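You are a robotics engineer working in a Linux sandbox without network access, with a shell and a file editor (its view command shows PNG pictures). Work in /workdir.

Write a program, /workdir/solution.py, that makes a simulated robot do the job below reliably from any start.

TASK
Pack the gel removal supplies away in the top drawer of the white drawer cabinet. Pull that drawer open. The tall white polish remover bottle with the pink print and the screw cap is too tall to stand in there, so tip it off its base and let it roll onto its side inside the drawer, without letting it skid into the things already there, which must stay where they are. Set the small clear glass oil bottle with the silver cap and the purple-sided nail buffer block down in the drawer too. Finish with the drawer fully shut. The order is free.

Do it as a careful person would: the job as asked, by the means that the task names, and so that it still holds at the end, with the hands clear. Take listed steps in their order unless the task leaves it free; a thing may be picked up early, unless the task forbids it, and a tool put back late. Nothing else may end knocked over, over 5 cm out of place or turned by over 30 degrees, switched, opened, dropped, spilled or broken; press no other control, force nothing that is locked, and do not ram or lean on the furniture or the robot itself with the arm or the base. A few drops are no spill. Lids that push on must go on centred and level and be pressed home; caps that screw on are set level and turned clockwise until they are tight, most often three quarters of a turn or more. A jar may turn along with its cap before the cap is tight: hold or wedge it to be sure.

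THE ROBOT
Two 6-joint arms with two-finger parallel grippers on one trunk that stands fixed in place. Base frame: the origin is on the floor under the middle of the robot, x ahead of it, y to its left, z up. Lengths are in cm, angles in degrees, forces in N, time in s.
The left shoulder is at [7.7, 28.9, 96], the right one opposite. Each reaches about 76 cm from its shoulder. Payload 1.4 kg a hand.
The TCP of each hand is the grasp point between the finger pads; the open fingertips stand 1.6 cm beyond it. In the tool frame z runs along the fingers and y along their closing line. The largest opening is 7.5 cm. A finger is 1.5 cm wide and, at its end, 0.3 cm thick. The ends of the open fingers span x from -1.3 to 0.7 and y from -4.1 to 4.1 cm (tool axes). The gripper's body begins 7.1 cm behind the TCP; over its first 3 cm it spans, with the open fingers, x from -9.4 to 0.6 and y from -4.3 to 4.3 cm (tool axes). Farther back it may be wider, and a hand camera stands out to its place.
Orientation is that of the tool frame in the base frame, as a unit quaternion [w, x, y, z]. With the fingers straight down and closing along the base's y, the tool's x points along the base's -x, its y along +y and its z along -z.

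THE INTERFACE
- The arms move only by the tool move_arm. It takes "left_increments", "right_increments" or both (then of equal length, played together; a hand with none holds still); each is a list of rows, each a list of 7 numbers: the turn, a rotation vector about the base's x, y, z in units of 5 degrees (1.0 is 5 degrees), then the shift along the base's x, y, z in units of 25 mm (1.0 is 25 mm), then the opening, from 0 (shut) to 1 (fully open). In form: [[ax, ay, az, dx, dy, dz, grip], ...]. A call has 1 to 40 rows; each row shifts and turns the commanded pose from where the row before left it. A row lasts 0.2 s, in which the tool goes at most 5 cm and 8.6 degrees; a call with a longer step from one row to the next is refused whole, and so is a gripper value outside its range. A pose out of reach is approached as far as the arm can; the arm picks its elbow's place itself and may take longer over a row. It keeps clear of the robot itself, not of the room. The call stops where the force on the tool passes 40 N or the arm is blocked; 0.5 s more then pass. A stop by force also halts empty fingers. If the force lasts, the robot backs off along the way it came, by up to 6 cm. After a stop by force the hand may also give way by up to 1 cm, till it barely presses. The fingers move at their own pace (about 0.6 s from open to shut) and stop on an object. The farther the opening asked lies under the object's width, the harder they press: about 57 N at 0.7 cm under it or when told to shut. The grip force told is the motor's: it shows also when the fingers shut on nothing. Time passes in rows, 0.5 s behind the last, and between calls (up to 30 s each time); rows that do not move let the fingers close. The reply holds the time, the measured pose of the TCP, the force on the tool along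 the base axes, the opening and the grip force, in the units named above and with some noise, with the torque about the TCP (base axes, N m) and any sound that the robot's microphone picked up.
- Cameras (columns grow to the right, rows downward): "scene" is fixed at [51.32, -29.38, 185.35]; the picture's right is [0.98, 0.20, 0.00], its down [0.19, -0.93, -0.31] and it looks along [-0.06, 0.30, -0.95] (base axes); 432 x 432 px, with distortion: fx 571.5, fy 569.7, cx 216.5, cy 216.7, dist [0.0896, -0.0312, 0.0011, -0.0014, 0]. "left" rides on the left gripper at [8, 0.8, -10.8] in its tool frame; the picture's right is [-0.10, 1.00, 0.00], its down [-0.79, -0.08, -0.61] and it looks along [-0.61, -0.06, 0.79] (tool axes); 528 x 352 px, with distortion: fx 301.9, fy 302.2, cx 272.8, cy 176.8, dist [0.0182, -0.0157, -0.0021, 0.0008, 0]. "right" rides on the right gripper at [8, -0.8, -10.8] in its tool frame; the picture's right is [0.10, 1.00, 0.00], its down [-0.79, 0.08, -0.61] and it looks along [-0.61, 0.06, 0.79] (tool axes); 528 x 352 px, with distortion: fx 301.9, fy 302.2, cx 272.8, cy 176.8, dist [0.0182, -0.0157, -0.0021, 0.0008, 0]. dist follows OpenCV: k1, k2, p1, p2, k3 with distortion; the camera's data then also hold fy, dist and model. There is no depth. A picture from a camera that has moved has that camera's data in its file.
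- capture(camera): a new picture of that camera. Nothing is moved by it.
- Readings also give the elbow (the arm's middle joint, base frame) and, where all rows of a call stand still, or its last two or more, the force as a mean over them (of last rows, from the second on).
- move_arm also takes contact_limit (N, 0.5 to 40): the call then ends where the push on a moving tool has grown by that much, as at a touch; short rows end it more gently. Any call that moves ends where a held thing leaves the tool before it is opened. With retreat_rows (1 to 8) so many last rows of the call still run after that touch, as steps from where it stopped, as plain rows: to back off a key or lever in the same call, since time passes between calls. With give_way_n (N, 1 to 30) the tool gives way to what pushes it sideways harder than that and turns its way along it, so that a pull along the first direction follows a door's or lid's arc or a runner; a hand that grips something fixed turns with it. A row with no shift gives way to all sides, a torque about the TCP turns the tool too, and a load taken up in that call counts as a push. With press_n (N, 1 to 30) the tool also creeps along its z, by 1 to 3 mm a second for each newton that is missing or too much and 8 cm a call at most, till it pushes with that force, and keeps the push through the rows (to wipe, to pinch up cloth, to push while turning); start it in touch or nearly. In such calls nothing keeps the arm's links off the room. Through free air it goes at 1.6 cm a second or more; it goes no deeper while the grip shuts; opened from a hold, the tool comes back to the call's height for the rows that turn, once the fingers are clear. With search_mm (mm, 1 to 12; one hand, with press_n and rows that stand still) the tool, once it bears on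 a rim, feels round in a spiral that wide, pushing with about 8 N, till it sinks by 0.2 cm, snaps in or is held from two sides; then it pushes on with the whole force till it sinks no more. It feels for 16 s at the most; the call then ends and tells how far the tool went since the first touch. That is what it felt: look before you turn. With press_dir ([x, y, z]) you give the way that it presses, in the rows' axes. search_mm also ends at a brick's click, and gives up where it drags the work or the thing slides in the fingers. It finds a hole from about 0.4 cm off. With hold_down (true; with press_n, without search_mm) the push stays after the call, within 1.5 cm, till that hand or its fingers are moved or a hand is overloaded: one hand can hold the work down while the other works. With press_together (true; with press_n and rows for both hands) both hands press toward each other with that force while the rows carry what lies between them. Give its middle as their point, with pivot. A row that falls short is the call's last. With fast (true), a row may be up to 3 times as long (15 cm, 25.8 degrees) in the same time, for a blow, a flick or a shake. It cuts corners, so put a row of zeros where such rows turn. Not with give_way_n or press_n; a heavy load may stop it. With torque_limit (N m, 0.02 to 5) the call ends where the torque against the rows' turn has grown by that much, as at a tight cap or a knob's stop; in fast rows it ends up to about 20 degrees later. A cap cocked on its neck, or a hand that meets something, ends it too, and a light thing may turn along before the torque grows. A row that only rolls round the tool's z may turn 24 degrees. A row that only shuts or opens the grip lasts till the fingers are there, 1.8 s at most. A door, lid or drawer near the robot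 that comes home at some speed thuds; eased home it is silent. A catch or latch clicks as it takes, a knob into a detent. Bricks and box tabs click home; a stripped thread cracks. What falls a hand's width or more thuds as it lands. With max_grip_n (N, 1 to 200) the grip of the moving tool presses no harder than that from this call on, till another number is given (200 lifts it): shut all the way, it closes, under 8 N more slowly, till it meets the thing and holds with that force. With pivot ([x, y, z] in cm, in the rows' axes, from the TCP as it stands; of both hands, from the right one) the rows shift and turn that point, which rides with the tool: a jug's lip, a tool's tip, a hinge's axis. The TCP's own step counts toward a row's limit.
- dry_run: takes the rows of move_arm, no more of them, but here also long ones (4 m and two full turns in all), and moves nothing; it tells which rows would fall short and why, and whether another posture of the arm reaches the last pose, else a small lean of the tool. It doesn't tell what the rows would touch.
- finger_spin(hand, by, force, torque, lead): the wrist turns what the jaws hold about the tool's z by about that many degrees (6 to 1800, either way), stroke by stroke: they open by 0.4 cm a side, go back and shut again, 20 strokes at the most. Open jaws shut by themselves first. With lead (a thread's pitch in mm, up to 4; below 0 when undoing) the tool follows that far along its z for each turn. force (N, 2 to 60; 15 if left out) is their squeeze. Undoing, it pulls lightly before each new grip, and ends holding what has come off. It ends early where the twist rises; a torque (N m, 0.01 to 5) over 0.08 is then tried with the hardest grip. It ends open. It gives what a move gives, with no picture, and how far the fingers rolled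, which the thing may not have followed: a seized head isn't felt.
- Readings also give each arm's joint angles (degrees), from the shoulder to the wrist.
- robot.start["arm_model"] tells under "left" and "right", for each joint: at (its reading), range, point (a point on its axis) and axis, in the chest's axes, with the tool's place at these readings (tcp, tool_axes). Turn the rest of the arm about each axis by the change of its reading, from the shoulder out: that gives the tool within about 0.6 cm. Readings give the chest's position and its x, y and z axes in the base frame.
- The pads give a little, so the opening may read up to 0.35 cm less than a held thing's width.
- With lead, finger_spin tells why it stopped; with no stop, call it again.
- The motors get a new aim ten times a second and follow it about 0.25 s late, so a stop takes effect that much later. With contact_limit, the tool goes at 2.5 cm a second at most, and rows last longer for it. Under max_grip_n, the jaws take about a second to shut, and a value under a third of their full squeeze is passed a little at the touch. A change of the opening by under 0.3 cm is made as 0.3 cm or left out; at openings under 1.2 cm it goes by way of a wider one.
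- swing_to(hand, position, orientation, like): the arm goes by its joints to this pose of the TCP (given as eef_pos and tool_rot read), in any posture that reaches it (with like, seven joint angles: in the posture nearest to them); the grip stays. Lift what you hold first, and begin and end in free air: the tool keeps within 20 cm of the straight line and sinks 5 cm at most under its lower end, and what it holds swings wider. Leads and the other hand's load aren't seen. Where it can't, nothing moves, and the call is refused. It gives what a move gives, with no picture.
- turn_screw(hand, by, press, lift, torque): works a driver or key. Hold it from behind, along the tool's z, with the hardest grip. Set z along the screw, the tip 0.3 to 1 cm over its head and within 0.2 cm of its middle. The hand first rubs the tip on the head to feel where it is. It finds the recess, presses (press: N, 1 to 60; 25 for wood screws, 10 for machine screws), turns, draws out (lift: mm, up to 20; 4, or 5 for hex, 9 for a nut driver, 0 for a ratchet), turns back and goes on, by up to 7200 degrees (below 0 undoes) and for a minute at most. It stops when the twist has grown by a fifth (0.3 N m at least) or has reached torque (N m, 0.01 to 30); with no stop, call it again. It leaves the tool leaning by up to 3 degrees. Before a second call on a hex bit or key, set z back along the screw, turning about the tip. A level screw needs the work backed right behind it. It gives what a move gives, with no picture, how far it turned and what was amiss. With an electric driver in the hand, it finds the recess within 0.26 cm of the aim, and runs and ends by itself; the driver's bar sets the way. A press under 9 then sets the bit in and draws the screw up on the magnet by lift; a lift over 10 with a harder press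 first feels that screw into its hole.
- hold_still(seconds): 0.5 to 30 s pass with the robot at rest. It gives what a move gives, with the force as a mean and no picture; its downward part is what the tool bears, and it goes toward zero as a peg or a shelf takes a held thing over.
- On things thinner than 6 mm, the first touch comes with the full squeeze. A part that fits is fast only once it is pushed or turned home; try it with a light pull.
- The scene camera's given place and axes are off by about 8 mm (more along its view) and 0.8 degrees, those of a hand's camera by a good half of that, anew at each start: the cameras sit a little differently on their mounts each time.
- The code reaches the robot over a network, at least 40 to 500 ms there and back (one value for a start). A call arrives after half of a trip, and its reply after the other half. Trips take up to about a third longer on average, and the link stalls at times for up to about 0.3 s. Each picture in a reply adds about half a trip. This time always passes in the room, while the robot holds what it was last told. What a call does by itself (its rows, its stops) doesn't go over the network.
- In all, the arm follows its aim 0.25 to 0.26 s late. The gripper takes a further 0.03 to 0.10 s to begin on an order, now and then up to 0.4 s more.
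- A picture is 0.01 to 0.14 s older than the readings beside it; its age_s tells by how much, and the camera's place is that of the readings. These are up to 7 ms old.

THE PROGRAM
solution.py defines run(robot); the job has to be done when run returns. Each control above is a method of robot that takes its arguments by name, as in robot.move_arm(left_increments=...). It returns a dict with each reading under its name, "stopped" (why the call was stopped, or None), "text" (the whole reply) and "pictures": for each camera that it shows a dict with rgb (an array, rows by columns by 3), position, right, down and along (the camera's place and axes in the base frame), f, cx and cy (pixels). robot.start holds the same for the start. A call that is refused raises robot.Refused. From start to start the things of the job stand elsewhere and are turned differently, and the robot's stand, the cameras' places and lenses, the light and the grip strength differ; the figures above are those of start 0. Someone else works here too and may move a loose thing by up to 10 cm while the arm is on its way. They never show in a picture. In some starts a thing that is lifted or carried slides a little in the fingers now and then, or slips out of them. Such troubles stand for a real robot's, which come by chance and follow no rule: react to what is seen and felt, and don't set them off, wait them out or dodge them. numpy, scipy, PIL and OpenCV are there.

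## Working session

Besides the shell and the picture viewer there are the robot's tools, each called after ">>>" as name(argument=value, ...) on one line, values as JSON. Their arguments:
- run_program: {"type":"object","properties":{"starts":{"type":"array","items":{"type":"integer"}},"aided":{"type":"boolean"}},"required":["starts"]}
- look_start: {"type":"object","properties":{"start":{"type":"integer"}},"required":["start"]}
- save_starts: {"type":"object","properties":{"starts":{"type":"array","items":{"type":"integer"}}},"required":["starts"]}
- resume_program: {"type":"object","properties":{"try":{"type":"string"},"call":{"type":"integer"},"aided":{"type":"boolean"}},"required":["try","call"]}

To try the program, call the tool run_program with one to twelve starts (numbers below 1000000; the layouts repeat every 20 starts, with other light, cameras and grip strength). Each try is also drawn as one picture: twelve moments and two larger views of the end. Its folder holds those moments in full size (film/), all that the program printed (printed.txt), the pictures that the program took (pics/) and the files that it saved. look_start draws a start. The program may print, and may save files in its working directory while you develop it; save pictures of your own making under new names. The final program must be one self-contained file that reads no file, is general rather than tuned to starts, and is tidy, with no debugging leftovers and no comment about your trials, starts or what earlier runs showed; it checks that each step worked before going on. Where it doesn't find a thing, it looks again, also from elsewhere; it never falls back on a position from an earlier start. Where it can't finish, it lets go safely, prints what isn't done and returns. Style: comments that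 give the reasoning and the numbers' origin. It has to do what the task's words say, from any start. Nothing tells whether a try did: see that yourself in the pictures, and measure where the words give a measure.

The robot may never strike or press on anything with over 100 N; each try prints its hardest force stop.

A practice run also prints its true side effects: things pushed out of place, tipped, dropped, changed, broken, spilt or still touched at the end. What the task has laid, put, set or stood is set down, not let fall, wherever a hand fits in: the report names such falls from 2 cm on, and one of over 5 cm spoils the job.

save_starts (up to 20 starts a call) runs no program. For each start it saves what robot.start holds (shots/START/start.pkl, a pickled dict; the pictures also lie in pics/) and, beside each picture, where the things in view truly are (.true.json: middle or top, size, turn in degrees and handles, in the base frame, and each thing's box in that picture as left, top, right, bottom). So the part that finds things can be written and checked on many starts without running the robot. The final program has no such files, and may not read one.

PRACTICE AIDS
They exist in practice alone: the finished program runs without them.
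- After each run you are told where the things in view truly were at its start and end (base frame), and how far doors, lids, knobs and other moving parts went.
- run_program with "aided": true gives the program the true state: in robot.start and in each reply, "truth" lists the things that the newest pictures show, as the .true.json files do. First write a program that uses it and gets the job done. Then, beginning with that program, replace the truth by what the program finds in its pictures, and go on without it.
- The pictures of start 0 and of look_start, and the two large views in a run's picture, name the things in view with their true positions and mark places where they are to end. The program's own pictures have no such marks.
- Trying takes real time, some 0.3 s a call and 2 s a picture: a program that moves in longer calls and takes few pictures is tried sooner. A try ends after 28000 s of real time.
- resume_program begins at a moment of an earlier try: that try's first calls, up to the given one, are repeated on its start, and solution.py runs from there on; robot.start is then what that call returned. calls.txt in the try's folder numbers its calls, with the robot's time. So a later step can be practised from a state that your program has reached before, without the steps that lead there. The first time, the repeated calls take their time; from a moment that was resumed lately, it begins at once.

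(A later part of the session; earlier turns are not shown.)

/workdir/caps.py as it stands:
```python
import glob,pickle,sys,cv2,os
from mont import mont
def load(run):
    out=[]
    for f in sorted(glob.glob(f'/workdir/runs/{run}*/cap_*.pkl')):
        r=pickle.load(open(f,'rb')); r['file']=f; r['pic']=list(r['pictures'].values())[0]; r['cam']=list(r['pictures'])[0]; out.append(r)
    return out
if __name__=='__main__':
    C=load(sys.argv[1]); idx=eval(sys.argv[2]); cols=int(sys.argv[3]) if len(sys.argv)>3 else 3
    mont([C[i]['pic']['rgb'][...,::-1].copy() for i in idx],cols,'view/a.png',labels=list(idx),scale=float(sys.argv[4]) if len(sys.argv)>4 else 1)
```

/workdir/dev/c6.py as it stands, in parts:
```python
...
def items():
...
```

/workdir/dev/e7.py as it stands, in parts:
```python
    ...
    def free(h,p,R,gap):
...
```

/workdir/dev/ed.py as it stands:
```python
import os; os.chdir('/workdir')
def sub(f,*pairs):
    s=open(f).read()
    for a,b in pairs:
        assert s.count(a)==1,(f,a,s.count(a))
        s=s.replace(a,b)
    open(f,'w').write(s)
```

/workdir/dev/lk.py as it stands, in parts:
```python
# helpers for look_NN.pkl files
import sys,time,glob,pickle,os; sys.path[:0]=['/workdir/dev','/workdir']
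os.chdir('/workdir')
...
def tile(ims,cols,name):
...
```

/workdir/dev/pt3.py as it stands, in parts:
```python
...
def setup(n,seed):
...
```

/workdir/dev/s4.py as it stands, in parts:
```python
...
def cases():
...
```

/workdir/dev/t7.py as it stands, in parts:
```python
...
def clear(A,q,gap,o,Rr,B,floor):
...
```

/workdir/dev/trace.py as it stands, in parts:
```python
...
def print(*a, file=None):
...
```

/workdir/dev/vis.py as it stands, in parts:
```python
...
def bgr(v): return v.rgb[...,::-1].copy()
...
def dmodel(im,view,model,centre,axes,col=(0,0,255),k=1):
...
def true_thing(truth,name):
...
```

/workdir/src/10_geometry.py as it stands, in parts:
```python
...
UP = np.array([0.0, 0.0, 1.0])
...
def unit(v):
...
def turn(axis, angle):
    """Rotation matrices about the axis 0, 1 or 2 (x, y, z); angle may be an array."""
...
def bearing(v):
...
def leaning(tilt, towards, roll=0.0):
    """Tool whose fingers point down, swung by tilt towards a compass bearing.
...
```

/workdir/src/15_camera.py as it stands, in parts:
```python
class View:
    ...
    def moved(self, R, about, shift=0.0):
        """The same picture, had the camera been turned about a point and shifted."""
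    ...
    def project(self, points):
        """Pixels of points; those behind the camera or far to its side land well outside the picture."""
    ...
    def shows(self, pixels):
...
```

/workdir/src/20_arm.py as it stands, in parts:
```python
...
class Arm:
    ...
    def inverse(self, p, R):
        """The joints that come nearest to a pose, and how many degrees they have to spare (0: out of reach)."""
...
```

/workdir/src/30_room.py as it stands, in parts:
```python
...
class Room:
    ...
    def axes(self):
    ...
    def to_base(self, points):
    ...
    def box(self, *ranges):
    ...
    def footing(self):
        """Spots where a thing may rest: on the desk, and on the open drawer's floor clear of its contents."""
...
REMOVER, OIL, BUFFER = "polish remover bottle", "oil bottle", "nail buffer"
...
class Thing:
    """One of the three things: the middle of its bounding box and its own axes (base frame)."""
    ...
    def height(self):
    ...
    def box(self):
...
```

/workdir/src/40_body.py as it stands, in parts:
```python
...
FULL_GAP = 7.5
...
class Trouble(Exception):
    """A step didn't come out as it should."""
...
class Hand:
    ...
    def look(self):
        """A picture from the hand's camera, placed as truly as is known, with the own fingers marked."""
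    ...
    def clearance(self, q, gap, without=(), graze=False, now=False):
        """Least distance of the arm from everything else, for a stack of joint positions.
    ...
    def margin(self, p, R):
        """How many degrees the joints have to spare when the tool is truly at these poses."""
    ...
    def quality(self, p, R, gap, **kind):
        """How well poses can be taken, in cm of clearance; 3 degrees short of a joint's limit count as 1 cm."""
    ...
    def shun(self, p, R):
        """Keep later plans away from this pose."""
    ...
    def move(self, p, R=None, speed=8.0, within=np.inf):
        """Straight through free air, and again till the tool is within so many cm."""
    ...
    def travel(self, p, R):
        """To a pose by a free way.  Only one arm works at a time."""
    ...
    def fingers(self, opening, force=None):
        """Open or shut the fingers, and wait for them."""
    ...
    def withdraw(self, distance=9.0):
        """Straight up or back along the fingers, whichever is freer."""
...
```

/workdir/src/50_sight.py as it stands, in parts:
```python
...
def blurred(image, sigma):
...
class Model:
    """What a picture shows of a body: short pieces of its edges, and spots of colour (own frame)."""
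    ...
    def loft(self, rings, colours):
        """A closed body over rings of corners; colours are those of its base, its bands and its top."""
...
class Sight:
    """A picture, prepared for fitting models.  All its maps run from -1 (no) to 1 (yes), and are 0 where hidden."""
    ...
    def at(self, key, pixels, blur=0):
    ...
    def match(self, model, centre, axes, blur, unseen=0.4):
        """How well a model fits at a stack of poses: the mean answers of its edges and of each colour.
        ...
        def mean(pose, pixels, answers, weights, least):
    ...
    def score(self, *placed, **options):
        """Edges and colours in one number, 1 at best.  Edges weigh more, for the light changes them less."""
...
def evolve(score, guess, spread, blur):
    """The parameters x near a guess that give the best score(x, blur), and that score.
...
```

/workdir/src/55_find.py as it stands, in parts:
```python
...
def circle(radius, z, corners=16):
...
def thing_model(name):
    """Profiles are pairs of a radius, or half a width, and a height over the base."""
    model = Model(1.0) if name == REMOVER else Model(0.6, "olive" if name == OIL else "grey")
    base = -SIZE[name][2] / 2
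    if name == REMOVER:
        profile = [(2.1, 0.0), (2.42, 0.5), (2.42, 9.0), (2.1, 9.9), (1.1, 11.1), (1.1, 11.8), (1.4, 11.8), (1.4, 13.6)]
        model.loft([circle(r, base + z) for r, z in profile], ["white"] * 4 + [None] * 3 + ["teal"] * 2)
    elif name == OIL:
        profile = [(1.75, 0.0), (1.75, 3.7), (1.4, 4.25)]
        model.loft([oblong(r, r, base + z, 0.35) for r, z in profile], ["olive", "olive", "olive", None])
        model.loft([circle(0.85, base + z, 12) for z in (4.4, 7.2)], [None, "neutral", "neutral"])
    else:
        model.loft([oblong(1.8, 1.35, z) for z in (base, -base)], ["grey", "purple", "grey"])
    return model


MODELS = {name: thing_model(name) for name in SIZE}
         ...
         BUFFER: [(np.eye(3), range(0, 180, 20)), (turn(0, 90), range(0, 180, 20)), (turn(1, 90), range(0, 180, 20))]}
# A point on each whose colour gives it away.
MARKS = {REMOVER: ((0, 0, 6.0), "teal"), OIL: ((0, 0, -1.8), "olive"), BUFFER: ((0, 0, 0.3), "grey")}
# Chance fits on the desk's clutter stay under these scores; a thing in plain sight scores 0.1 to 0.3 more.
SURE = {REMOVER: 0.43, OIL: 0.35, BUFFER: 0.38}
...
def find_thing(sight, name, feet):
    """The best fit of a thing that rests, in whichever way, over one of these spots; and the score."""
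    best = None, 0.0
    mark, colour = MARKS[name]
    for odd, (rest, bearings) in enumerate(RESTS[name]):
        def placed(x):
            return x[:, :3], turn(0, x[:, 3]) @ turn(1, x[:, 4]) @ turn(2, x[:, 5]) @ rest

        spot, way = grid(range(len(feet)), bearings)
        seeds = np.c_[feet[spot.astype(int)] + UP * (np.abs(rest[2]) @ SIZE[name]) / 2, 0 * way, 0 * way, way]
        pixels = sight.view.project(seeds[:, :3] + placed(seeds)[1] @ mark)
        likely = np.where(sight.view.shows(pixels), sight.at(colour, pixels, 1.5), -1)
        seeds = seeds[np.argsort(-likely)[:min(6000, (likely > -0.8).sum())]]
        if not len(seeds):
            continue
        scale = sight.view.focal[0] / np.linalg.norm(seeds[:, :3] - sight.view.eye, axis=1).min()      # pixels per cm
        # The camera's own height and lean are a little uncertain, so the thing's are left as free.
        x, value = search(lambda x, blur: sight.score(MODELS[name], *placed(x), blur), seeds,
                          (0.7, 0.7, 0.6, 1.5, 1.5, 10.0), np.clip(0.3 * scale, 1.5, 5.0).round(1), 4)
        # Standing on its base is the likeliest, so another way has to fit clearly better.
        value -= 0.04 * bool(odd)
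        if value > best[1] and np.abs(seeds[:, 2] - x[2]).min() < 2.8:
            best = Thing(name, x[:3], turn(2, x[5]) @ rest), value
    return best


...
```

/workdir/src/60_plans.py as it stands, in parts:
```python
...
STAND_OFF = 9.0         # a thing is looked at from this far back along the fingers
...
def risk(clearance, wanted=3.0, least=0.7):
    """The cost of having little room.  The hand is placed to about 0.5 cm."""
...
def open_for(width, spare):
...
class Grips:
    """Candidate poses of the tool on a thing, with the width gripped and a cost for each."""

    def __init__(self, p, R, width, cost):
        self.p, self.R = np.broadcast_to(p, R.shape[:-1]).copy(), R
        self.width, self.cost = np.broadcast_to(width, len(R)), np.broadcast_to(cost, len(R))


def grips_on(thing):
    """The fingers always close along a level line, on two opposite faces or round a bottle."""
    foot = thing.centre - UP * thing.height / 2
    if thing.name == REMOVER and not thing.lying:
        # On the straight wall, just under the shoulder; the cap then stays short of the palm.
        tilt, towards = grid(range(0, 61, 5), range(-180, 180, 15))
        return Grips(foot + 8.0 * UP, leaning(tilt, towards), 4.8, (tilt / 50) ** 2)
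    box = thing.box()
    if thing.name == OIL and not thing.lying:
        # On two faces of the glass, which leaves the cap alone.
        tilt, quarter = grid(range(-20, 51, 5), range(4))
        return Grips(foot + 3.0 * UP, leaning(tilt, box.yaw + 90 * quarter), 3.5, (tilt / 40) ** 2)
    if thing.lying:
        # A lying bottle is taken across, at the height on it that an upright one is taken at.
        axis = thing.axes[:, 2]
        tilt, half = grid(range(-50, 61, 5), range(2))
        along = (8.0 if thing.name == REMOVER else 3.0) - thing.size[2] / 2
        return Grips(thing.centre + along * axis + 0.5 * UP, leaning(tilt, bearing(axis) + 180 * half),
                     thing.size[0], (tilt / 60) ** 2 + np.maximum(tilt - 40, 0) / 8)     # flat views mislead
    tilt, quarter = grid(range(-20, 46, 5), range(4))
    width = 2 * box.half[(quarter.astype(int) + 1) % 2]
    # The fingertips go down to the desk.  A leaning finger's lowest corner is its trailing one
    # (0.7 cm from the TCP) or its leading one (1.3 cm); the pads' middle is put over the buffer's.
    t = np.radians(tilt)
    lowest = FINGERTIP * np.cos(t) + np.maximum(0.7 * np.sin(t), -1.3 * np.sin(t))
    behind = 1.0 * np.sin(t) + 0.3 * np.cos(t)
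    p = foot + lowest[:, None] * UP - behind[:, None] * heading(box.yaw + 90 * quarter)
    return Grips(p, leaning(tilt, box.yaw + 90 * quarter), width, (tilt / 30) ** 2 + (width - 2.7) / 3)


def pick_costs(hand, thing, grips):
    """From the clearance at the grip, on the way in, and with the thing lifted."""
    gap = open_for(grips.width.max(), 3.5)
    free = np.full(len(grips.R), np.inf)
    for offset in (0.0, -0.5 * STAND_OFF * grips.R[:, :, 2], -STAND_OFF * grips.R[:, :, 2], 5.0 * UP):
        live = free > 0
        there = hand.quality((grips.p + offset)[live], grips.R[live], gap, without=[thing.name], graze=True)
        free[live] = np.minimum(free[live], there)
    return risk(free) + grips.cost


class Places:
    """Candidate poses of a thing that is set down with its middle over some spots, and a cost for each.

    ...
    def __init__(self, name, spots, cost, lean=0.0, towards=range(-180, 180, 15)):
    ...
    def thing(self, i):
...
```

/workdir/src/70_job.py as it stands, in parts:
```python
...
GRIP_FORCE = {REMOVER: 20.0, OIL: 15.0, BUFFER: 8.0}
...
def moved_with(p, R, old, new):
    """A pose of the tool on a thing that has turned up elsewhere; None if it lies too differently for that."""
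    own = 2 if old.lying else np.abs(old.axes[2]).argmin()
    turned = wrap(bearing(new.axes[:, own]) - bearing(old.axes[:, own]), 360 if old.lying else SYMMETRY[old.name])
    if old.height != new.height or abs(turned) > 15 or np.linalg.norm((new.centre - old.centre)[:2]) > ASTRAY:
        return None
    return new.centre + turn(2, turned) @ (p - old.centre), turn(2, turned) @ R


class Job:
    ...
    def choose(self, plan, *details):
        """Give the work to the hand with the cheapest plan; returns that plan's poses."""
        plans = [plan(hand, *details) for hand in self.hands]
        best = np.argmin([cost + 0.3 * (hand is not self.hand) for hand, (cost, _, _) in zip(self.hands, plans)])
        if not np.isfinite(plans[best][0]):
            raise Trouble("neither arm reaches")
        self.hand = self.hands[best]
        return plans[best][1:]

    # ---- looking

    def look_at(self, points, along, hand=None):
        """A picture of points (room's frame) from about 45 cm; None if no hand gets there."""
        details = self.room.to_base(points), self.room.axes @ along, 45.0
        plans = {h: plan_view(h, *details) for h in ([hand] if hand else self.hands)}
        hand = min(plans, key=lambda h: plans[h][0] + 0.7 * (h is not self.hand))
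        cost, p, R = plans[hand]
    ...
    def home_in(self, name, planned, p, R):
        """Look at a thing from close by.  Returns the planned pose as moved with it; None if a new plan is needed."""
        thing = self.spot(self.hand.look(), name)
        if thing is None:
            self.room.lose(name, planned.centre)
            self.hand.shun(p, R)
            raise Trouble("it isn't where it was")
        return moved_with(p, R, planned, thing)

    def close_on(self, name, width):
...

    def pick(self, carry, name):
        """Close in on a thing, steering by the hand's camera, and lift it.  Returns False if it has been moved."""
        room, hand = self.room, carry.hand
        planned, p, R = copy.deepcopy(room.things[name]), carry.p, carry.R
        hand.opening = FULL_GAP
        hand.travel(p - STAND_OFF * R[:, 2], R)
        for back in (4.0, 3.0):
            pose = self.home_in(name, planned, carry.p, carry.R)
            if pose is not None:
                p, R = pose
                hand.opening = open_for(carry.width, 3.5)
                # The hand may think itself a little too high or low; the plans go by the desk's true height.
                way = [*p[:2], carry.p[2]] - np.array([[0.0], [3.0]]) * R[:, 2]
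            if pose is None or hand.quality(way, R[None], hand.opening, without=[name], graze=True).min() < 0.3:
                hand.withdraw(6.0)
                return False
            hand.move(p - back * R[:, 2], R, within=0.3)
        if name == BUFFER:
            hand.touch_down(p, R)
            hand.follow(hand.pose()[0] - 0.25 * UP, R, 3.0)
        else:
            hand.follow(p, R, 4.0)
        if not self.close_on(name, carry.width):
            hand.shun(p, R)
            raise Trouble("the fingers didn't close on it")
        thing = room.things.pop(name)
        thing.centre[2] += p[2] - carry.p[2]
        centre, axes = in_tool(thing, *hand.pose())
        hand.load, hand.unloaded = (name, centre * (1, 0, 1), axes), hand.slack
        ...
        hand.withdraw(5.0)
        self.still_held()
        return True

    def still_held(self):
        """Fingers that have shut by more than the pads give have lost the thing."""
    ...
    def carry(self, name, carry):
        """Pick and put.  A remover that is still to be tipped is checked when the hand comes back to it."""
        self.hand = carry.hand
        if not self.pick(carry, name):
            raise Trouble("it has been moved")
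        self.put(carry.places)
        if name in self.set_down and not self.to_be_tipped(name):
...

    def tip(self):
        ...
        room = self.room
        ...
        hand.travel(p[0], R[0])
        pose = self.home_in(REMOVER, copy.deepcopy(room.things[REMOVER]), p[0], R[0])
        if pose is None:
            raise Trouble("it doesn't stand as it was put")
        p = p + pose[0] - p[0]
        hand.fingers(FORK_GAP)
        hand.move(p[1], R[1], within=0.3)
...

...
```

View /workdir/view/a.png

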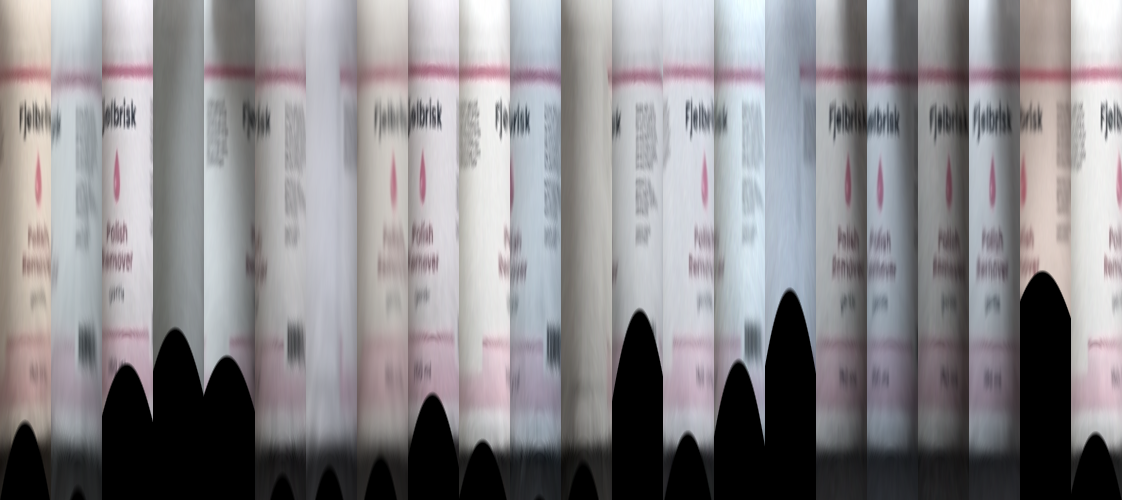

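```bash
cd /workdir && cat > dev/s5.py <<'EOF'
from s4 import *
def build(P):
    m=Model(1.0); P=np.reshape(P,(-1,2))
    prof=[P[0]*[1,0],P[1],(P[1][0],P[2][1]),P[3],P[4],P[5],(P[5][0],P[6][1]),P[6],(P[6][0],13.6)]
    m.loft([circle(r,z-6.8,CORN) for r,z in prof],['white']*5+[None]*3+['teal']*2); return m
CORN=16
if __name__=='__main__':
    C=[c for c in cases() if c[2]>10][::3]
    P=np.array([2.1,0, 2.42,.5, 0,9.0, 2.1,9.9, 1.55,10.55, 1.1,11.1, 1.4,11.8])
    D=[]
    for run,n,_ in C:
        d=look(run,n); t=true_thing(d['truth'],REMOVER); D.append([Sight(d['v']),np.r_[t.centre,0,0,0],t.centre,unit(t.centre-d['v'].eye)])
    def sc(S,m,x,blur): return S.score(m,x[:,:3],turn(0,x[:,3])@turn(1,x[:,4])@turn(2,x[:,5]),blur,unseen=.1)
    for rnd in range(5):
        m=build(P); vals=[]
        for d in D:
            d[1],val=evolve(lambda x,b: sc(d[0],m,x,b),d[1],np.array((.2,.2,.2,1,1,10))*(1 if rnd==0 else .4),2.5 if rnd==0 else 1.5); vals.append(val)
        print(rnd,np.mean(vals),'range',np.median([(d[1][:3]-d[2])@d[3] for d in D]),np.median([d[1][2]-d[2][2] for d in D]),P.reshape(-1,2).tolist(),flush=True)
        def tot(P): m=build(P); return np.mean([sc(d[0],m,d[1][None],1.2)[0] for d in D])
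        best=tot(P)
        for step in (.1,.04):
            for i in range(len(P)):
                if i in (1,2,4): continue
                for s in (step,-step):
                    while True:
                        Q=P.copy(); Q[i]+=s; v=tot(Q)
                        if v<=best: break
                        P,best=Q.round(2),v
EOF
OMP_NUM_THREADS=1 OPENBLAS_NUM_THREADS=1 timeout 560 python dev/s5.py
```

```text
0 0.6119661835729908 range 0.18329266524777357 -0.08044410815320191 [[2.1, 0.0], [2.42, 0.5], [0.0, 9.0], [2.1, 9.9], [1.55, 10.55], [1.1, 11.1], [1.4, 11.8]]
1 0.6630516246057697 range 0.17486346495644167 -0.06850704173741207 [[1.9, 0.0], [2.42, 0.5], [0.0, 9.0], [1.96, 9.9], [1.59, 10.49], [1.26, 11.2], [1.36, 11.8]]
2 0.6647451445820901 range 0.16897024713142272 -0.05666139203093934 [[1.9, 0.0], [2.42, 0.5], [0.0, 9.0], [1.96, 9.9], [1.59, 10.49], [1.26, 11.2], [1.36, 11.8]]
3 0.6656809547011877 range 0.16602129207432215 -0.05208248115113179 [[1.9, 0.0], [2.42, 0.5], [0.0, 9.0], [1.96, 9.9], [1.59, 10.49], [1.26, 11.2], [1.36, 11.8]]
4 0.666404875871271 range 0.16491390407227444 -0.053498734209568966 [[1.9, 0.0], [2.42, 0.5], [0.0, 9.0], [1.96, 9.9], [1.59, 10.49], [1.26, 11.2], [1.36, 11.8]]<string>:33: RuntimeWarning: invalid value encountered in divide
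```

```bash
cd /workdir && cat > dev/s6.py <<'EOF'
from s4 import *
import vis, lk, multiprocessing as mp
def build(prof,cols,own=None,step=1.0):
    m=Model(step,own); m.loft([circle(r,z-6.8) for r,z in prof],cols); return m
NEW=[(1.9,0),(2.4,.5),(2.4,9.0),(1.95,9.9),(1.25,11.2),(1.25,11.8),(1.35,11.8),(1.35,13.6)]
COL=["white"]*4+[None]*3+["teal"]*2
V={'old':MODELS[REMOVER],'new':build(NEW,COL),'own':build(NEW,COL,'white')}
def one(c):
    run,n,h=c; d=look(run,n); t=true_thing(d['truth'],REMOVER); v=d['v']; S=Sight(v); los=unit(t.centre-v.eye); out=[]
    feet=d['r'].footing(); feet=feet[np.linalg.norm((feet-t.centre)[:,:2],axis=1)<15]
    for k in sys.argv[1:]:
        vis.MODELS[REMOVER]=V[k]; f,s=find_thing(S,REMOVER,feet); out+=[s,(f.centre-t.centre)@los if f else 99]
    return out
if __name__=='__main__':
    C=cases(); R=np.array(mp.Pool(2).map(one,C)); up=np.array([c[2]>10 for c in C])
    for i,k in enumerate(sys.argv[1:]):
        s,e=R[:,2*i],R[:,2*i+1]; print(k,'score',np.percentile(s[up],[0,5,50]),np.percentile(s[~up],[0,5,50]),'err',np.percentile(e[up],[0,5,50,90,95,100]),(e[up]>1).sum())
    for c,r in zip(C,R):
        if c[2]>10 and r[1::2].max()>1: print(c,r)
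EOF
OMP_NUM_THREADS=1 OPENBLAS_NUM_THREADS=1 timeout 570 python dev/s6.py old new own
```

```text
old score [0.45 0.52 0.63] [0.48 0.48 0.51] err [-0.96 -0.34  0.31  0.82  1.1   2.39] 14
new score [0.47 0.53 0.65] [0.45 0.48 0.52] err [-1.26 -0.6   0.07  0.57  0.89  2.29] 9
own score [0.39 0.48 0.64] [0.4  0.42 0.49] err [-1.3  -0.61  0.05  0.37  0.46  2.36] 2
('025_start28', 5, 13.6) [0.61 1.23 0.61 1.04 0.59 0.13]
('025_start28', 6, 13.6) [0.53 1.53 0.53 1.01 0.49 0.04]
('025_start32', 7, 13.6) [0.59 1.31 0.59 1.06 0.55 0.46]
('032_start41', 6, 13.6) [0.56 1.14 0.57 0.85 0.51 0.64]
('032_start46', 5, 13.6) [0.61 1.09 0.64 0.22 0.6  0.18]
('032_start46', 6, 13.6) [ 0.54  1.62  0.55  1.65  0.51 -0.06]
('032_start52', 7, 13.6) [0.57 1.23 0.59 1.07 0.56 0.44]
('032_start57', 7, 13.6) [0.45 2.22 0.47 2.23 0.39 2.36]
('035_start61', 5, 13.6) [0.58 1.02 0.62 0.51 0.55 0.36]
('035_start62', 6, 13.6) [0.5  2.39 0.52 2.29 0.41 2.28]
('035_start72', 10, 13.6) [0.57 1.06 0.56 1.07 0.49 0.49]
('036_start77', 7, 13.6) [0.53 2.25 0.55 2.12 0.43 0.04]
('036_start78', 8, 13.6) [0.51 1.74 0.5  0.33 0.43 0.37]
('036_start79', 5, 13.6) [0.6  1.07 0.61 0.93 0.59 0.19]
```

```bash
cd /workdir && cat > dev/s7.py <<'EOF'
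from s6 import *
def crisp(S,sig):
    view=S.view; rgb=blurred(view.rgb,.8); gy,gx=np.gradient(rgb,axis=(0,1))
    xx,yy,xy=(gx*gx).sum(-1),(gy*gy).sum(-1),(gx*gy).sum(-1); light=rgb.mean(-1)
    faint=3*np.median(xx+yy)+(0.02*light)**2+.5
    crest=(xx+yy+cv2.dilate(xx+yy,np.ones((5,5),np.uint8)))/2
    if sig>0: faint=faint+K*(blurred(gx,sig)**2+blurred(gy,sig)**2).sum(-1)
    e=np.stack([yy-xx,-2*xy],-1)/(crest+faint)[...,None]
    S.maps={k:m for k,m in S.maps.items() if k[1]==0}; S.maps['edge',0]=np.float32((e.T*view.clear.T).T)
K=2
def one(c):
    global K
    run,n,h=c; d=look(run,n); t=true_thing(d['truth'],REMOVER); v=d['v']; S=Sight(v); los=unit(t.centre-v.eye); out=[]
    feet=d['r'].footing(); feet=feet[np.linalg.norm((feet-t.centre)[:,:2],axis=1)<15]
    for k in sys.argv[1:]:
        m,sig,K=k.split(','); K=float(K); crisp(S,float(sig))
        vis.MODELS[REMOVER]=V[m]; f,s=find_thing(S,REMOVER,feet); out+=[s,(f.centre-t.centre)@los if f else 99]
    return out
if __name__=='__main__':
    C=cases(); R=np.array(mp.Pool(2).map(one,C)); up=np.array([c[2]>10 for c in C])
    for i,k in enumerate(sys.argv[1:]):
        s,e=R[:,2*i],R[:,2*i+1]; print(k,'score',np.percentile(s[up],[0,5,50]),np.percentile(s[~up],[0,5,50]),'err',np.percentile(e[up],[0,5,50,90,95,100]),(e[up]>1).sum())
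    for c,r in zip(C,R):
        if c[2]>10 and r[1::2].max()>1: print(c,r)
EOF
time OMP_NUM_THREADS=1 OPENBLAS_NUM_THREADS=1 timeout 570 python dev/s7.py new,4,2 new,6,5
```

```text
new,4,2 score [0.42 0.48 0.59] [0.42 0.42 0.46] err [-1.21 -0.59  0.07  0.42  0.51  2.75] 3
new,6,5 score [0.41 0.48 0.57] [0.4  0.41 0.45] err [-1.25 -0.59  0.07  0.38  0.44  2.74] 2
('032_start57', 7, 13.6) [0.42 2.75 0.41 2.74]
('033_start58', 6, 13.6) [0.52 0.59 0.48 1.  ]
('033_start58', 7, 13.6) [ 0.46  1.58  0.46 -0.06]
('035_start62', 6, 13.6) [ 0.46  2.26  0.5  -0.19]
real	1m44.239s
user	3m23.520s
sys	0m1.831s
```

```bash
cd /workdir && cat dev/pt4.py | head -40
```

```text
from pt3 import *
for n in (11,9,15,0,3):
  for du in (-1.5,0,1.5,3):
    j,rng=setup(n,1); room=j.room; room.origin+=du*room.axes[:,0]
    o=[]
    for plan,pull in (plan_pull,0),(plan_push,35 if n!=3 else 31):
        room.pull=pull
        P=[plan(h) for h in j.hands]; i=np.argmin([x[0] for x in P]); c,p,R=P[i]
        k=1 if plan==plan_pull else -1
        o.append('%s c%.1f tilt %.0f elbow %.0f end %s'%(HANDS[i],c,np.degrees(np.arccos(-R[k,2,2])),j.hands[i].arm.inverse(p[k],R[k])[0][2],room.to_room(p[-1]).round()))
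    print(n,du,*o,sep=' | ')
```

```bash
cd /workdir && cat dev/pt3.py | head -40; cat > dev/pt5.py <<'EOF'
from pt3 import *
j,rng=setup(3,1); d=pickle.load(open('runs/036_start83/look_20.pkl','rb')); room=j.room; room.origin,room.yaw,room.pull=d['room']
h=j.hands[1]; room.things.pop(REMOVER)
for dv in (0,1,2,3):
    t=Thing(BUFFER,room.to_base([-21.53,27.8+dv,76.65]),turn(2,90)); room.things[BUFFER]=t
    g=grips_on(t); c=pick_costs(h,t,g); i=np.argmin(np.linalg.norm(g.R[:,:,2]-[0,.57,-.82],axis=1)); q=h.arm.inverse(g.p[i],g.R[i])[0]
    print(dv,'cost',c[i],'q',q,'margin',h.margin(g.p[i],g.R[i]),'clear',h.clearance(q,6.2,without=[BUFFER],graze=True),'| best',c.min(),g.R[c.argmin()][:,2])
EOF
python dev/pt5.py
```

```text
# offline: plan the whole job in every layout, with random skews
from lk import *
exec(open('src/70_job.py').read())
import json
from multiprocessing import Pool
def setup(n,seed):
    s=pickle.load(open(f'shots/{n}/start.pkl','rb')); rng=np.random.default_rng(seed*100+n)
    j=Job(type('R',(),{'start':s})())
    T=[]
    for f in glob.glob(f'shots/{n}/pics/*.true.json'):
        x=json.load(open(f)); T+=x if isinstance(x,list) else next(v for v in x.values() if isinstance(v,list))
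    d=next(x for x in T if x['name']=='top drawer')
    room=Room(np.array(d['handles'][0][:2])+rng.normal(size=2)*.6*bool(seed),bearing(-np.array(d['axis'])))
    j.room=room
    for h in j.hands: h.room=room; h.skew=rng.normal(size=3)*2*bool(seed)
    for name in SIZE:
        t=true_thing(T,name)
        if t: room.note(t)
    return j,rng
def one(a):
    n,seed=a; j,rng=setup(n,seed); room=j.room; out=[]
    def best(plan):
        P=[plan(h) for h in j.hands]; i=np.argmin([x[0] for x in P]); return P[i],HANDS[i][0]
    (c,p,R),h=best(plan_pull); room.slide(-room.to_room(p[-1])[0]-.5); out.append('pull %s %.1f c%.1f t%.0f'%(h,room.pull,c,np.degrees(np.arccos(-R[0,2,2]))))
    for u,v,a,b in (17.3,-6.3,4.4,3.4),(13.4,3.9,4.2,10.3),(12.3,-6.3,3.4,4.3):
        room.contents.append(Box(room.to_base([u-room.pull,v,DRAWER_Z+1.75]),(a,b,3.5),room.yaw))
    j.opened=True
    for _ in range(10):
        todo=[x for x in room.things if not j.packed(x)]
        if not todo: break
        if j.to_be_tipped(REMOVER):
            (c,p,R),h=best(plan_tip); out.append('tip %s c%.1f'%(h,c)); t=room.things[REMOVER]
            room.note(Thing(REMOVER,t.centre+8*room.axes[:,0]+rng.uniform(-3,3)*room.axes[:,1],room.axes@turn(1,90))); continue
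        names=[x for x in todo if x==REMOVER] or todo
        P={x:j.plan_for(x) for x in names}; name=min(names,key=lambda x:P[x].cost+(x==OIL)); c=P[name]
        if not c.hand: out.append(name[:3]+' NONE'); break
        ce,ax=in_tool(room.things.pop(name),c.p,c.R); p,R,cost=put_poses(c.hand,c.places,ce,ax,c.width); t=c.places.thing(cost.argmin()); room.note(t)
        if room.in_drawer(t.centre): j.set_down.add(name)
        out.append('%s %s%s c%.1f'%(name[:3],c.hand.name[0],'' if room.in_drawer(t.centre) else '>desk',c.cost)+(' lean%d'%c.places.lean if c.places.lean else ''))
    (c,p,R),h=best(plan_push); out.append('push %s c%.1f'%(h,c))
0 cost 4.506608449136111 q [ 54.7   67.98  48.65  33.63  19.35 -30.11] margin 10.427436 clear 3.117818544191988 | best 1.7777777777777777 [ 0.    0.64 -0.77]
1 cost inf q [ 55.29  71.27  42.09  36.72  19.06 -29.58] margin 2.638952 clear 3.1178185441920023 | best 1.7777777777777777 [ 0.    0.64 -0.77]
2 cost inf q [ 55.85  75.42  33.76  40.72  18.78 -29.06] margin 0.0 clear 3.1155471011222007 | best 2.2754213817462197 [ 0.    0.71 -0.71]
3 cost inf q [ 56.4   75.51  33.76  40.48  18.51 -28.56] margin 0.0 clear 3.0483258358910605 | best 2.275421381746211 [ 0.    0.71 -0.71]
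```

```bash
cd /workdir && cut -c1-170 runs/036_start79/log.txt | sed 's/{.*//' | grep -v "contents\|planned in\|fingers" | grep -A22 -m1 "== oil" | grep -v "nai\|pol"; cat > dev/s8.py <<'EOF'
# all looks at the wanted thing during picks: errors and false rests
from lk import *
import re
def cases(key):
    out=[]
    for f in sorted(glob.glob('runs/0[3-9]*_start*/log.txt')):
        step=None
        for l in open(f):
            m=re.match(r'\d+ == (\w+)',l)
            if m: step=m[1]; k=0
            m=re.match(r'\d+ look (\d+) \w+ at \[(.*?)\] z \[(.*?)\]',l)
            if m: cur=int(m[1]); k+=1; z=np.array(m[3].split(),float)
            m=re.match(r'\d+ +'+key+r' ([\d.]+) (ok|no) \[(.*?)\] h ([\d.]+).*sight ([\d.]+) err \[(.*?)\] tilt (\d+)',l)
            if m and step[:3]==key and k<3: out.append((f[5:-8],cur,k,float(m[1]),float(m[4]),float(m[5]),np.array(m[6].split(),float),round(np.degrees(np.arccos(-z[2]/np.linalg.norm(z))))))
    return out
if __name__=='__main__':
  for key,h in ('oil',7.2),('nai',1.3):
    C=cases(key); print(key,len(C),np.percentile([c[3] for c in C],[0,2,10,50]))
    for c in C:
        if c[4]!=h or c[3]<.42: print('  ',c)
    D=[(np.linalg.norm(b[6]-a[6]),b) for a,b in zip(C,C[1:]) if a[2]==1 and b[2]==2 and a[0]==b[0] and b[1]==a[1]+1]
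    print(np.percentile([d for d,_ in D],[50,90,100]))
    for d,b in D:
        if d>.9: print('  diff %.1f'%d,b)
EOF
python dev/s8.py
```

```text
218 == oil bottle
226 look 13 right at [-20.44  32.97  84.97] z [ 0.03  0.77 -0.64]
226    oil 0.35 ok [-20.5   45.14  79.92] h 7.2 yaw 80 sight 1.00 err [-0.58  4.87  0.32] tilt 0
229 PRINT oil bottle: it has been moved
232 == FAILED oil bottle cpu 1 pull 36.8 
232 plan oil bottle cost 3.3 ('left', array([ 0.,  0., -1.]), np.float64(3.5), 'lean', 0, 'z', 80)
232 == oil bottle
244 look 14 left at [-20.28  45.15  87.79] z [-0.  0. -1.]
244    oil 0.37 ok [-19.99  40.18  80.03] h 7.2 yaw -1 sight 0.77 err [-0.06 -0.09  0.43] tilt 0
248 PRINT oil bottle: it has been moved
250 == FAILED oil bottle cpu 1 pull 36.8 
250 plan oil bottle cost 3.3 ('left', array([ 0., -0., -1.]), np.float64(3.5), 'lean', 0, 'z', 80)
250 == oil bottle
259 look 15 left at [-19.87  40.22  88.08] z [ 0. -0. -1.]
259    oil 0.49 ok [-20.1   40.02  79.76] h 7.2 yaw 0 sight 1.00 err [-0.17 -0.25  0.16] tilt 0
263 look 16 left at [-19.96  40.    83.21] z [ 0.01  0.   -1.  ]
263    oil 0.52 ok [-20.06  40.09  79.72] h 7.2 yaw -2 sight 1.00 err [-0.13 -0.18  0.12] tilt 0
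286 touched [0.09 0.02 0.2 ] F [0.6, -0.7, 3.4]
292 == done oil bottle cpu 4 pull 36.8 
292 plan oil bottle cost 1.0 ('right', array([ 0.29,  0.5 , -0.82]), np.float64(3.5), 'lean', 0.0, 'z', 60)
292 == oil bottle
303 look 17 right at [-24.02  24.9   85.96] z [ 0.28  0.49 -0.83]
oil 181 [0.35 0.41 0.44 0.52]
   ('032_start51', 27, 1, 0.41, 7.2, 1.0, array([0.87, 0.74, 0.52]), 30)
   ('033_start51', 20, 2, 0.4, 7.2, 1.0, array([0.31, 0.33, 0.27]), 20)
   ('034_start55', 16, 1, 0.42, 3.5, 1.0, array([-2.77,  2.68, -2.33]), 20)
   ('034_start71', 19, 2, 0.39, 7.2, 1.0, array([0.47, 0.21, 0.28]), 20)
   ('036_start79', 13, 1, 0.35, 7.2, 1.0, array([-0.58,  4.87,  0.32]), 50)
   ('036_start79', 14, 1, 0.37, 7.2, 0.77, array([-0.06, -0.09,  0.43]), 0)
   ('036_start79', 18, 2, 0.41, 7.2, 1.0, array([-0.25,  1.97,  0.92]), 35)
[0.17 0.37 1.04]
  diff 1.0 ('032_start46', 17, 2, 0.44, 7.2, 1.0, array([-0.2 ,  1.59,  0.31]), 40)
nai 223 [0.42 0.48 0.53 0.63]
[0.23 0.51 0.8 ]
```

```bash
cd /workdir && cat > dev/s9.py <<'EOF'
from lk import *
ims=[]
for run,n in [('034_start55',16),('036_start79',13),('036_start79',14),('034_start71',19)]:
    d=look(run,n); v=d['v']; t=true_thing(d['truth'],OIL); feet=d['r'].footing(); feet=feet[np.linalg.norm((feet-t.centre)[:,:2],axis=1)<15]
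    S=Sight(v); f,s=find_thing(S,OIL,feet); M=MODELS[OIL]
    sc=lambda x,blur: S.score(M,x[:,:3],turn(0,x[:,3])@turn(1,x[:,4])@turn(2,x[:,5]),blur)
    x,val=max((evolve(sc,np.r_[t.centre+o,0,0,bearing(t.axes[:,0])],np.array((.7,.7,.6,1.5,1.5,10)),4.) for o in (0,(f.centre-t.centre)*[.7,.7,0])),key=lambda r:r[1])
    print(run,s,f.centre-t.centre,val,x[:3]-t.centre)
    im=cv2.resize(bgr(v),None,fx=2,fy=2,interpolation=cv2.INTER_CUBIC)
    dmodel(im,v,M,f.centre,f.axes,(0,0,255),2); dmodel(im,v,M,x[:3],turn(2,x[5]),(0,255,0),2)
    x,y=(v.project(f.centre)*2).astype(int); ims.append(cv2.copyMakeBorder(im,200,200,200,200,cv2.BORDER_CONSTANT)[y+30:y+370,x+50:x+350])
tile(ims,4,'a.png')
EOF
python dev/s9.py
```

```text
034_start55 0.4154466221284035 [-2.77  2.68 -2.33] 0.5954080472361504 [-1.88  1.67 -0.53]
036_start79 0.35062098072669523 [-0.58  4.87  0.32] 0.3930185925847026 [-0.58  2.36  0.82]
036_start79 0.37289684416951396 [-0.06 -0.09  0.43] 0.3748761938391533 [-0.06 -0.09  0.4 ]
034_start71 0.39171432756161434 [0.47 0.21 0.28] 0.3926103618898653 [0.43 0.18 0.32]
```

View /workdir/view/a.png

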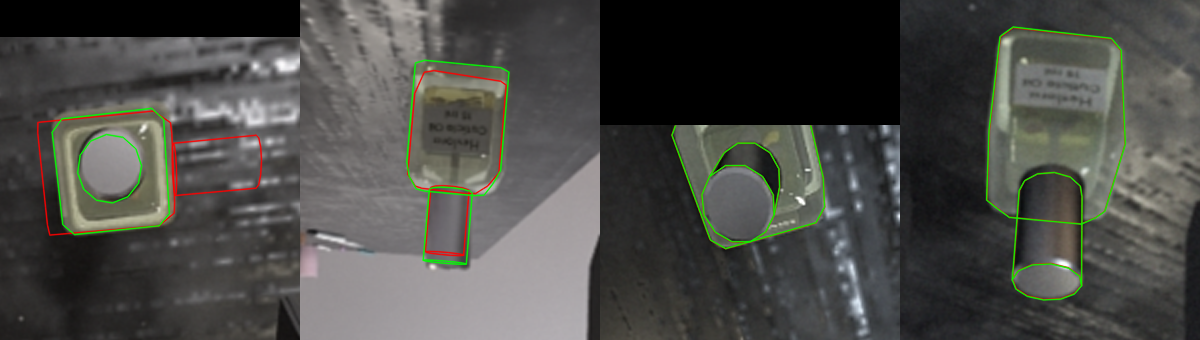

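```bash
cd /workdir && cat > /tmp/e.py <<'EOF'
import sys; sys.path.insert(0,'/workdir/dev')
from ed import sub
sub('src/55_find.py',
("""        profile = [(2.1, 0.0), (2.42, 0.5), (2.42, 9.0), (2.1, 9.9), (1.1, 11.1), (1.1, 11.8), (1.4, 11.8), (1.4, 13.6)]
""","""        profile = [(1.9, 0), (2.4, 0.5), (2.4, 9), (1.95, 9.9), (1.25, 11.2), (1.25, 11.8), (1.35, 11.8), (1.35, 13.6)]
"""),
("""# A point on each whose colour gives it away.
MARKS = {REMOVER: ((0, 0, 6.0), "teal"), OIL: ((0, 0, -1.8), "olive"), BUFFER: ((0, 0, 0.3), "grey")}
""","""# Points on each whose colour gives it away.  The oil's cap may hide one of its points, but not both.
MARKS = {REMOVER: ([(0, 0, 6.0)], "teal"), OIL: ([(1, 1, -1.8), (-1, -1, -1.8)], "olive"),
         BUFFER: ([(0, 0, 0.3)], "grey")}
"""),
("""    mark, colour = MARKS[name]
""","""    marks, colour = MARKS[name]
"""),
("""        pixels = sight.view.project(seeds[:, :3] + placed(seeds)[1] @ mark)
        likely = np.where(sight.view.shows(pixels), sight.at(colour, pixels, 1.5), -1)
""","""        pixels = sight.view.project(seeds[:, None, :3] + marks @ np.swapaxes(placed(seeds)[1], 1, 2))
        likely = np.where(sight.view.shows(pixels), sight.at(colour, pixels, 1.5), -1).max(1)
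"""))
sub('src/60_plans.py',
("""    def __init__(self, p, R, width, cost):
        self.p, self.R = np.broadcast_to(p, R.shape[:-1]).copy(), R
        self.width, self.cost = np.broadcast_to(width, len(R)), np.broadcast_to(cost, len(R))
""","""    def __init__(self, p, tilt, towards, width, cost):
        self.R = leaning(tilt, towards)
        self.p, self.width = np.broadcast_to(p, (len(tilt), 3)), np.broadcast_to(width, len(tilt))
        # The trailing camera looks 22 degrees flatter than the fingers, and a flat view tells the range badly.
        self.cost = cost + np.maximum(tilt - 35, 0) / 8
"""),
("leaning(tilt, towards), 4.8, (tilt / 50) ** 2)","tilt, towards, 4.8, (tilt / 50) ** 2)"),
("leaning(tilt, box.yaw + 90 * quarter), 3.5, (tilt / 40) ** 2)","tilt, box.yaw + 90 * quarter, 3.5, (tilt / 40) ** 2)"),
("""        return Grips(thing.centre + along * axis + 0.5 * UP, leaning(tilt, bearing(axis) + 180 * half),
                     thing.size[0], (tilt / 60) ** 2 + np.maximum(tilt - 40, 0) / 8)     # flat views mislead
""","""        p = thing.centre + along * axis + 0.5 * UP
        return Grips(p, tilt, bearing(axis) + 180 * half, thing.size[0], (tilt / 60) ** 2)
"""),
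("Grips(p, leaning(tilt, box.yaw + 90 * quarter), width,","Grips(p, tilt, box.yaw + 90 * quarter, width,"),
("""        free[live] = np.minimum(free[live], there)
    return risk(free) + grips.cost
""","""        free[live] = np.minimum(free[live], there)
    # The two arms may differ by 2 or 3 cm on where a thing is, so some reach is kept in hand.
    outwards = unit((thing.centre - hand.arm.foot) * (1, 1, 0))
    lacking = sum(hand.margin(grips.p + far * outwards, grips.R) <= 0 for far in (1, 2, 3))
    return risk(free) + grips.cost + 0.6 * lacking
"""))
sub('src/70_job.py',
("""        hand = self.hand
        for _ in range(3):
            opening, gap = hand.opening, hand.fingers(0, GRIP_FORCE[name])
            # The buffer's foam gives by a quarter; the bottles' caps are under 0.6 of their width.
            if 0.62 * width < gap < width + 0.7:
                return True
""","""        hand = self.hand
        # The buffer's foam gives by a quarter, and the oil's cap is half its width.  Pads and remover give by
        # 0.5 cm; with less of a gap, it is held off its middle and could be squeezed out.  That limit
        # eases with each failure, in case the pads are softer.
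        least = width - 0.53 - 0.1 * self.failures[name] if name == REMOVER else 0.62 * width
        for _ in range(3):
            opening, gap = hand.opening, hand.fingers(0, GRIP_FORCE[name])
            if least < gap < width + 0.7:
                return True
"""),
("""    def pick(self, carry, name):
        \"\"\"Close in on a thing, steering by the hand's camera, and lift it.  Returns False if it has been moved.\"\"\"
        room, hand = self.room, carry.hand
        planned, p, R = copy.deepcopy(room.things[name]), carry.p, carry.R
        hand.opening = FULL_GAP
        hand.travel(p - STAND_OFF * R[:, 2], R)
        for back in (4.0, 3.0):
            pose = self.home_in(name, planned, carry.p, carry.R)
            if pose is not None:
                p, R = pose
                hand.opening = open_for(carry.width, 3.5)
                # The hand may think itself a little too high or low; the plans go by the desk's true height.
                way = [*p[:2], carry.p[2]] - np.array([[0.0], [3.0]]) * R[:, 2]
            if pose is None or hand.quality(way, R[None], hand.opening, without=[name], graze=True).min() < 0.3:
                hand.withdraw(6.0)
                return False
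            hand.move(p - back * R[:, 2], R, within=0.3)
        if name == BUFFER:
""","""    def close_in(self, carry, name):
        \"\"\"Steer by the hand's camera, in two looks, to just short of a grip.  Returns the grip's pose.\"\"\"
        hand, planned, p, R = carry.hand, copy.deepcopy(self.room.things[name]), carry.p, carry.R
        hand.opening = FULL_GAP
        hand.travel(p - STAND_OFF * R[:, 2], R)
        for second, back in enumerate((4.0, 3.0)):
            before, (p, R) = p, self.home_in(name, planned, carry.p, carry.R)
            if second and name == REMOVER:
                # From so close its base may be out of the picture.  A fit to its label instead
                # puts it too far away, never too near, so the nearer of the two ranges counts.
                sight = unit(R @ (STAND_OFF * UP - hand.camera.eye))
                p = p - max((p - before) @ sight, 0) * sight
            hand.opening = open_for(carry.width, 3.5)
            # The hand may think itself a little too high or low; the plans go by the desk's true height.
            way = [*p[:2], carry.p[2]] - np.array([[0.0], [3.0]]) * R[:, 2]
            if hand.quality(way, R[None], hand.opening, without=[name], graze=True).min() < 0.3:
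                hand.shun(carry.p, carry.R)
                raise Trouble("the planned grip can't be taken where it lies")
            hand.move(p - back * R[:, 2], R, within=0.3)
        return p, R

    def pick(self, carry, name):
        \"\"\"Grip a thing and lift it.  The flat buffer is taken with the fingertips felt down to the desk.\"\"\"
        room, hand = self.room, carry.hand
        p, R = self.close_in(carry, name)
        if name == BUFFER:
"""),
("""        self.still_held()
        return True
""","""        self.still_held()
"""),
("""        if not self.pick(carry, name):
            raise Trouble("it has been moved")
""","""        self.pick(carry, name)
"""),
("""Returns the planned pose as moved with it; None if a new plan is needed.""","""Returns a planned pose of the tool as moved with it."""),
("""        return moved_with(p, R, planned, thing)
""","""        return moved_with(p, R, planned, thing)
"""),
("""        pose = self.home_in(REMOVER, copy.deepcopy(room.things[REMOVER]), p[0], R[0])
        if pose is None:
            raise Trouble("it doesn't stand as it was put")
        p = p + pose[0] - p[0]
""","""        p = p + self.home_in(REMOVER, copy.deepcopy(room.things[REMOVER]), p[0], R[0])[0] - p[0]
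"""),
("""    \"\"\"A pose of the tool on a thing that has turned up elsewhere; None if it lies too differently for that.\"\"\"
""","""    \"\"\"A pose of the tool on a thing that has turned up elsewhere.  A big change calls for a new plan instead.\"\"\"
"""),
("""ASTRAY:
        return None
    return new.centre""","""ASTRAY:
        raise Trouble("it doesn't lie as thought")
    return new.centre"""))
EOF
python /tmp/e.py && sh b.sh dev/trace.py && awk 'length>120{print FILENAME":"FNR": "$0}' src/*.py; python dev/s9.py; tail -8 dev/pt3.py; time OMP_NUM_THREADS=1 OPENBLAS_NUM_THREADS=1 timeout 500 python dev/pt3.py 2>&1 | cut -c1-200 | head -45
```

```text
034_start55 0.5846701494458824 [-1.92  1.68 -0.24] 0.5886204798246717 [-1.92  1.7  -0.38]
036_start79 0.35062098072669523 [-0.58  4.87  0.32] 0.3930185925847026 [-0.58  2.36  0.82]
036_start79 0.34848525615628995 [-0.06 -0.08  0.38] 0.3747718007995103 [-0.06 -0.09  0.41]
034_start71 0.39171432756161434 [0.47 0.21 0.28] 0.3926103618898653 [0.43 0.18 0.32]
        ce,ax=in_tool(room.things.pop(name),c.p,c.R); p,R,cost=put_poses(c.hand,c.places,ce,ax,c.width); t=c.places.thing(cost.argmin()); room.note(t)
        if room.in_drawer(t.centre): j.set_down.add(name)
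        out.append('%s %s%s c%.1f'%(name[:3],c.hand.name[0],'' if room.in_drawer(t.centre) else '>desk',c.cost)+(' lean%d'%c.places.lean if c.places.lean else ''))
    (c,p,R),h=best(plan_push); out.append('push %s c%.1f'%(h,c))
    return '%d/%d '%(n,seed)+' | '.join(out)
if __name__=='__main__':
    with Pool(2) as P:
        for r in P.imap(one,[(n,s) for n in eval(sys.argv[1]) for s in eval(sys.argv[2])]): print(r,flush=True)
Traceback (most recent call last):
  File "/workdir/dev/pt3.py", line 44, in <module>
    for r in P.imap(one,[(n,s) for n in eval(sys.argv[1]) for s in eval(sys.argv[2])]): print(r,flush=True)
                                             ~~~~~~~~^^^
IndexError: list index out of range
real	0m0.363s
user	0m0.310s
sys	0m0.058s
```

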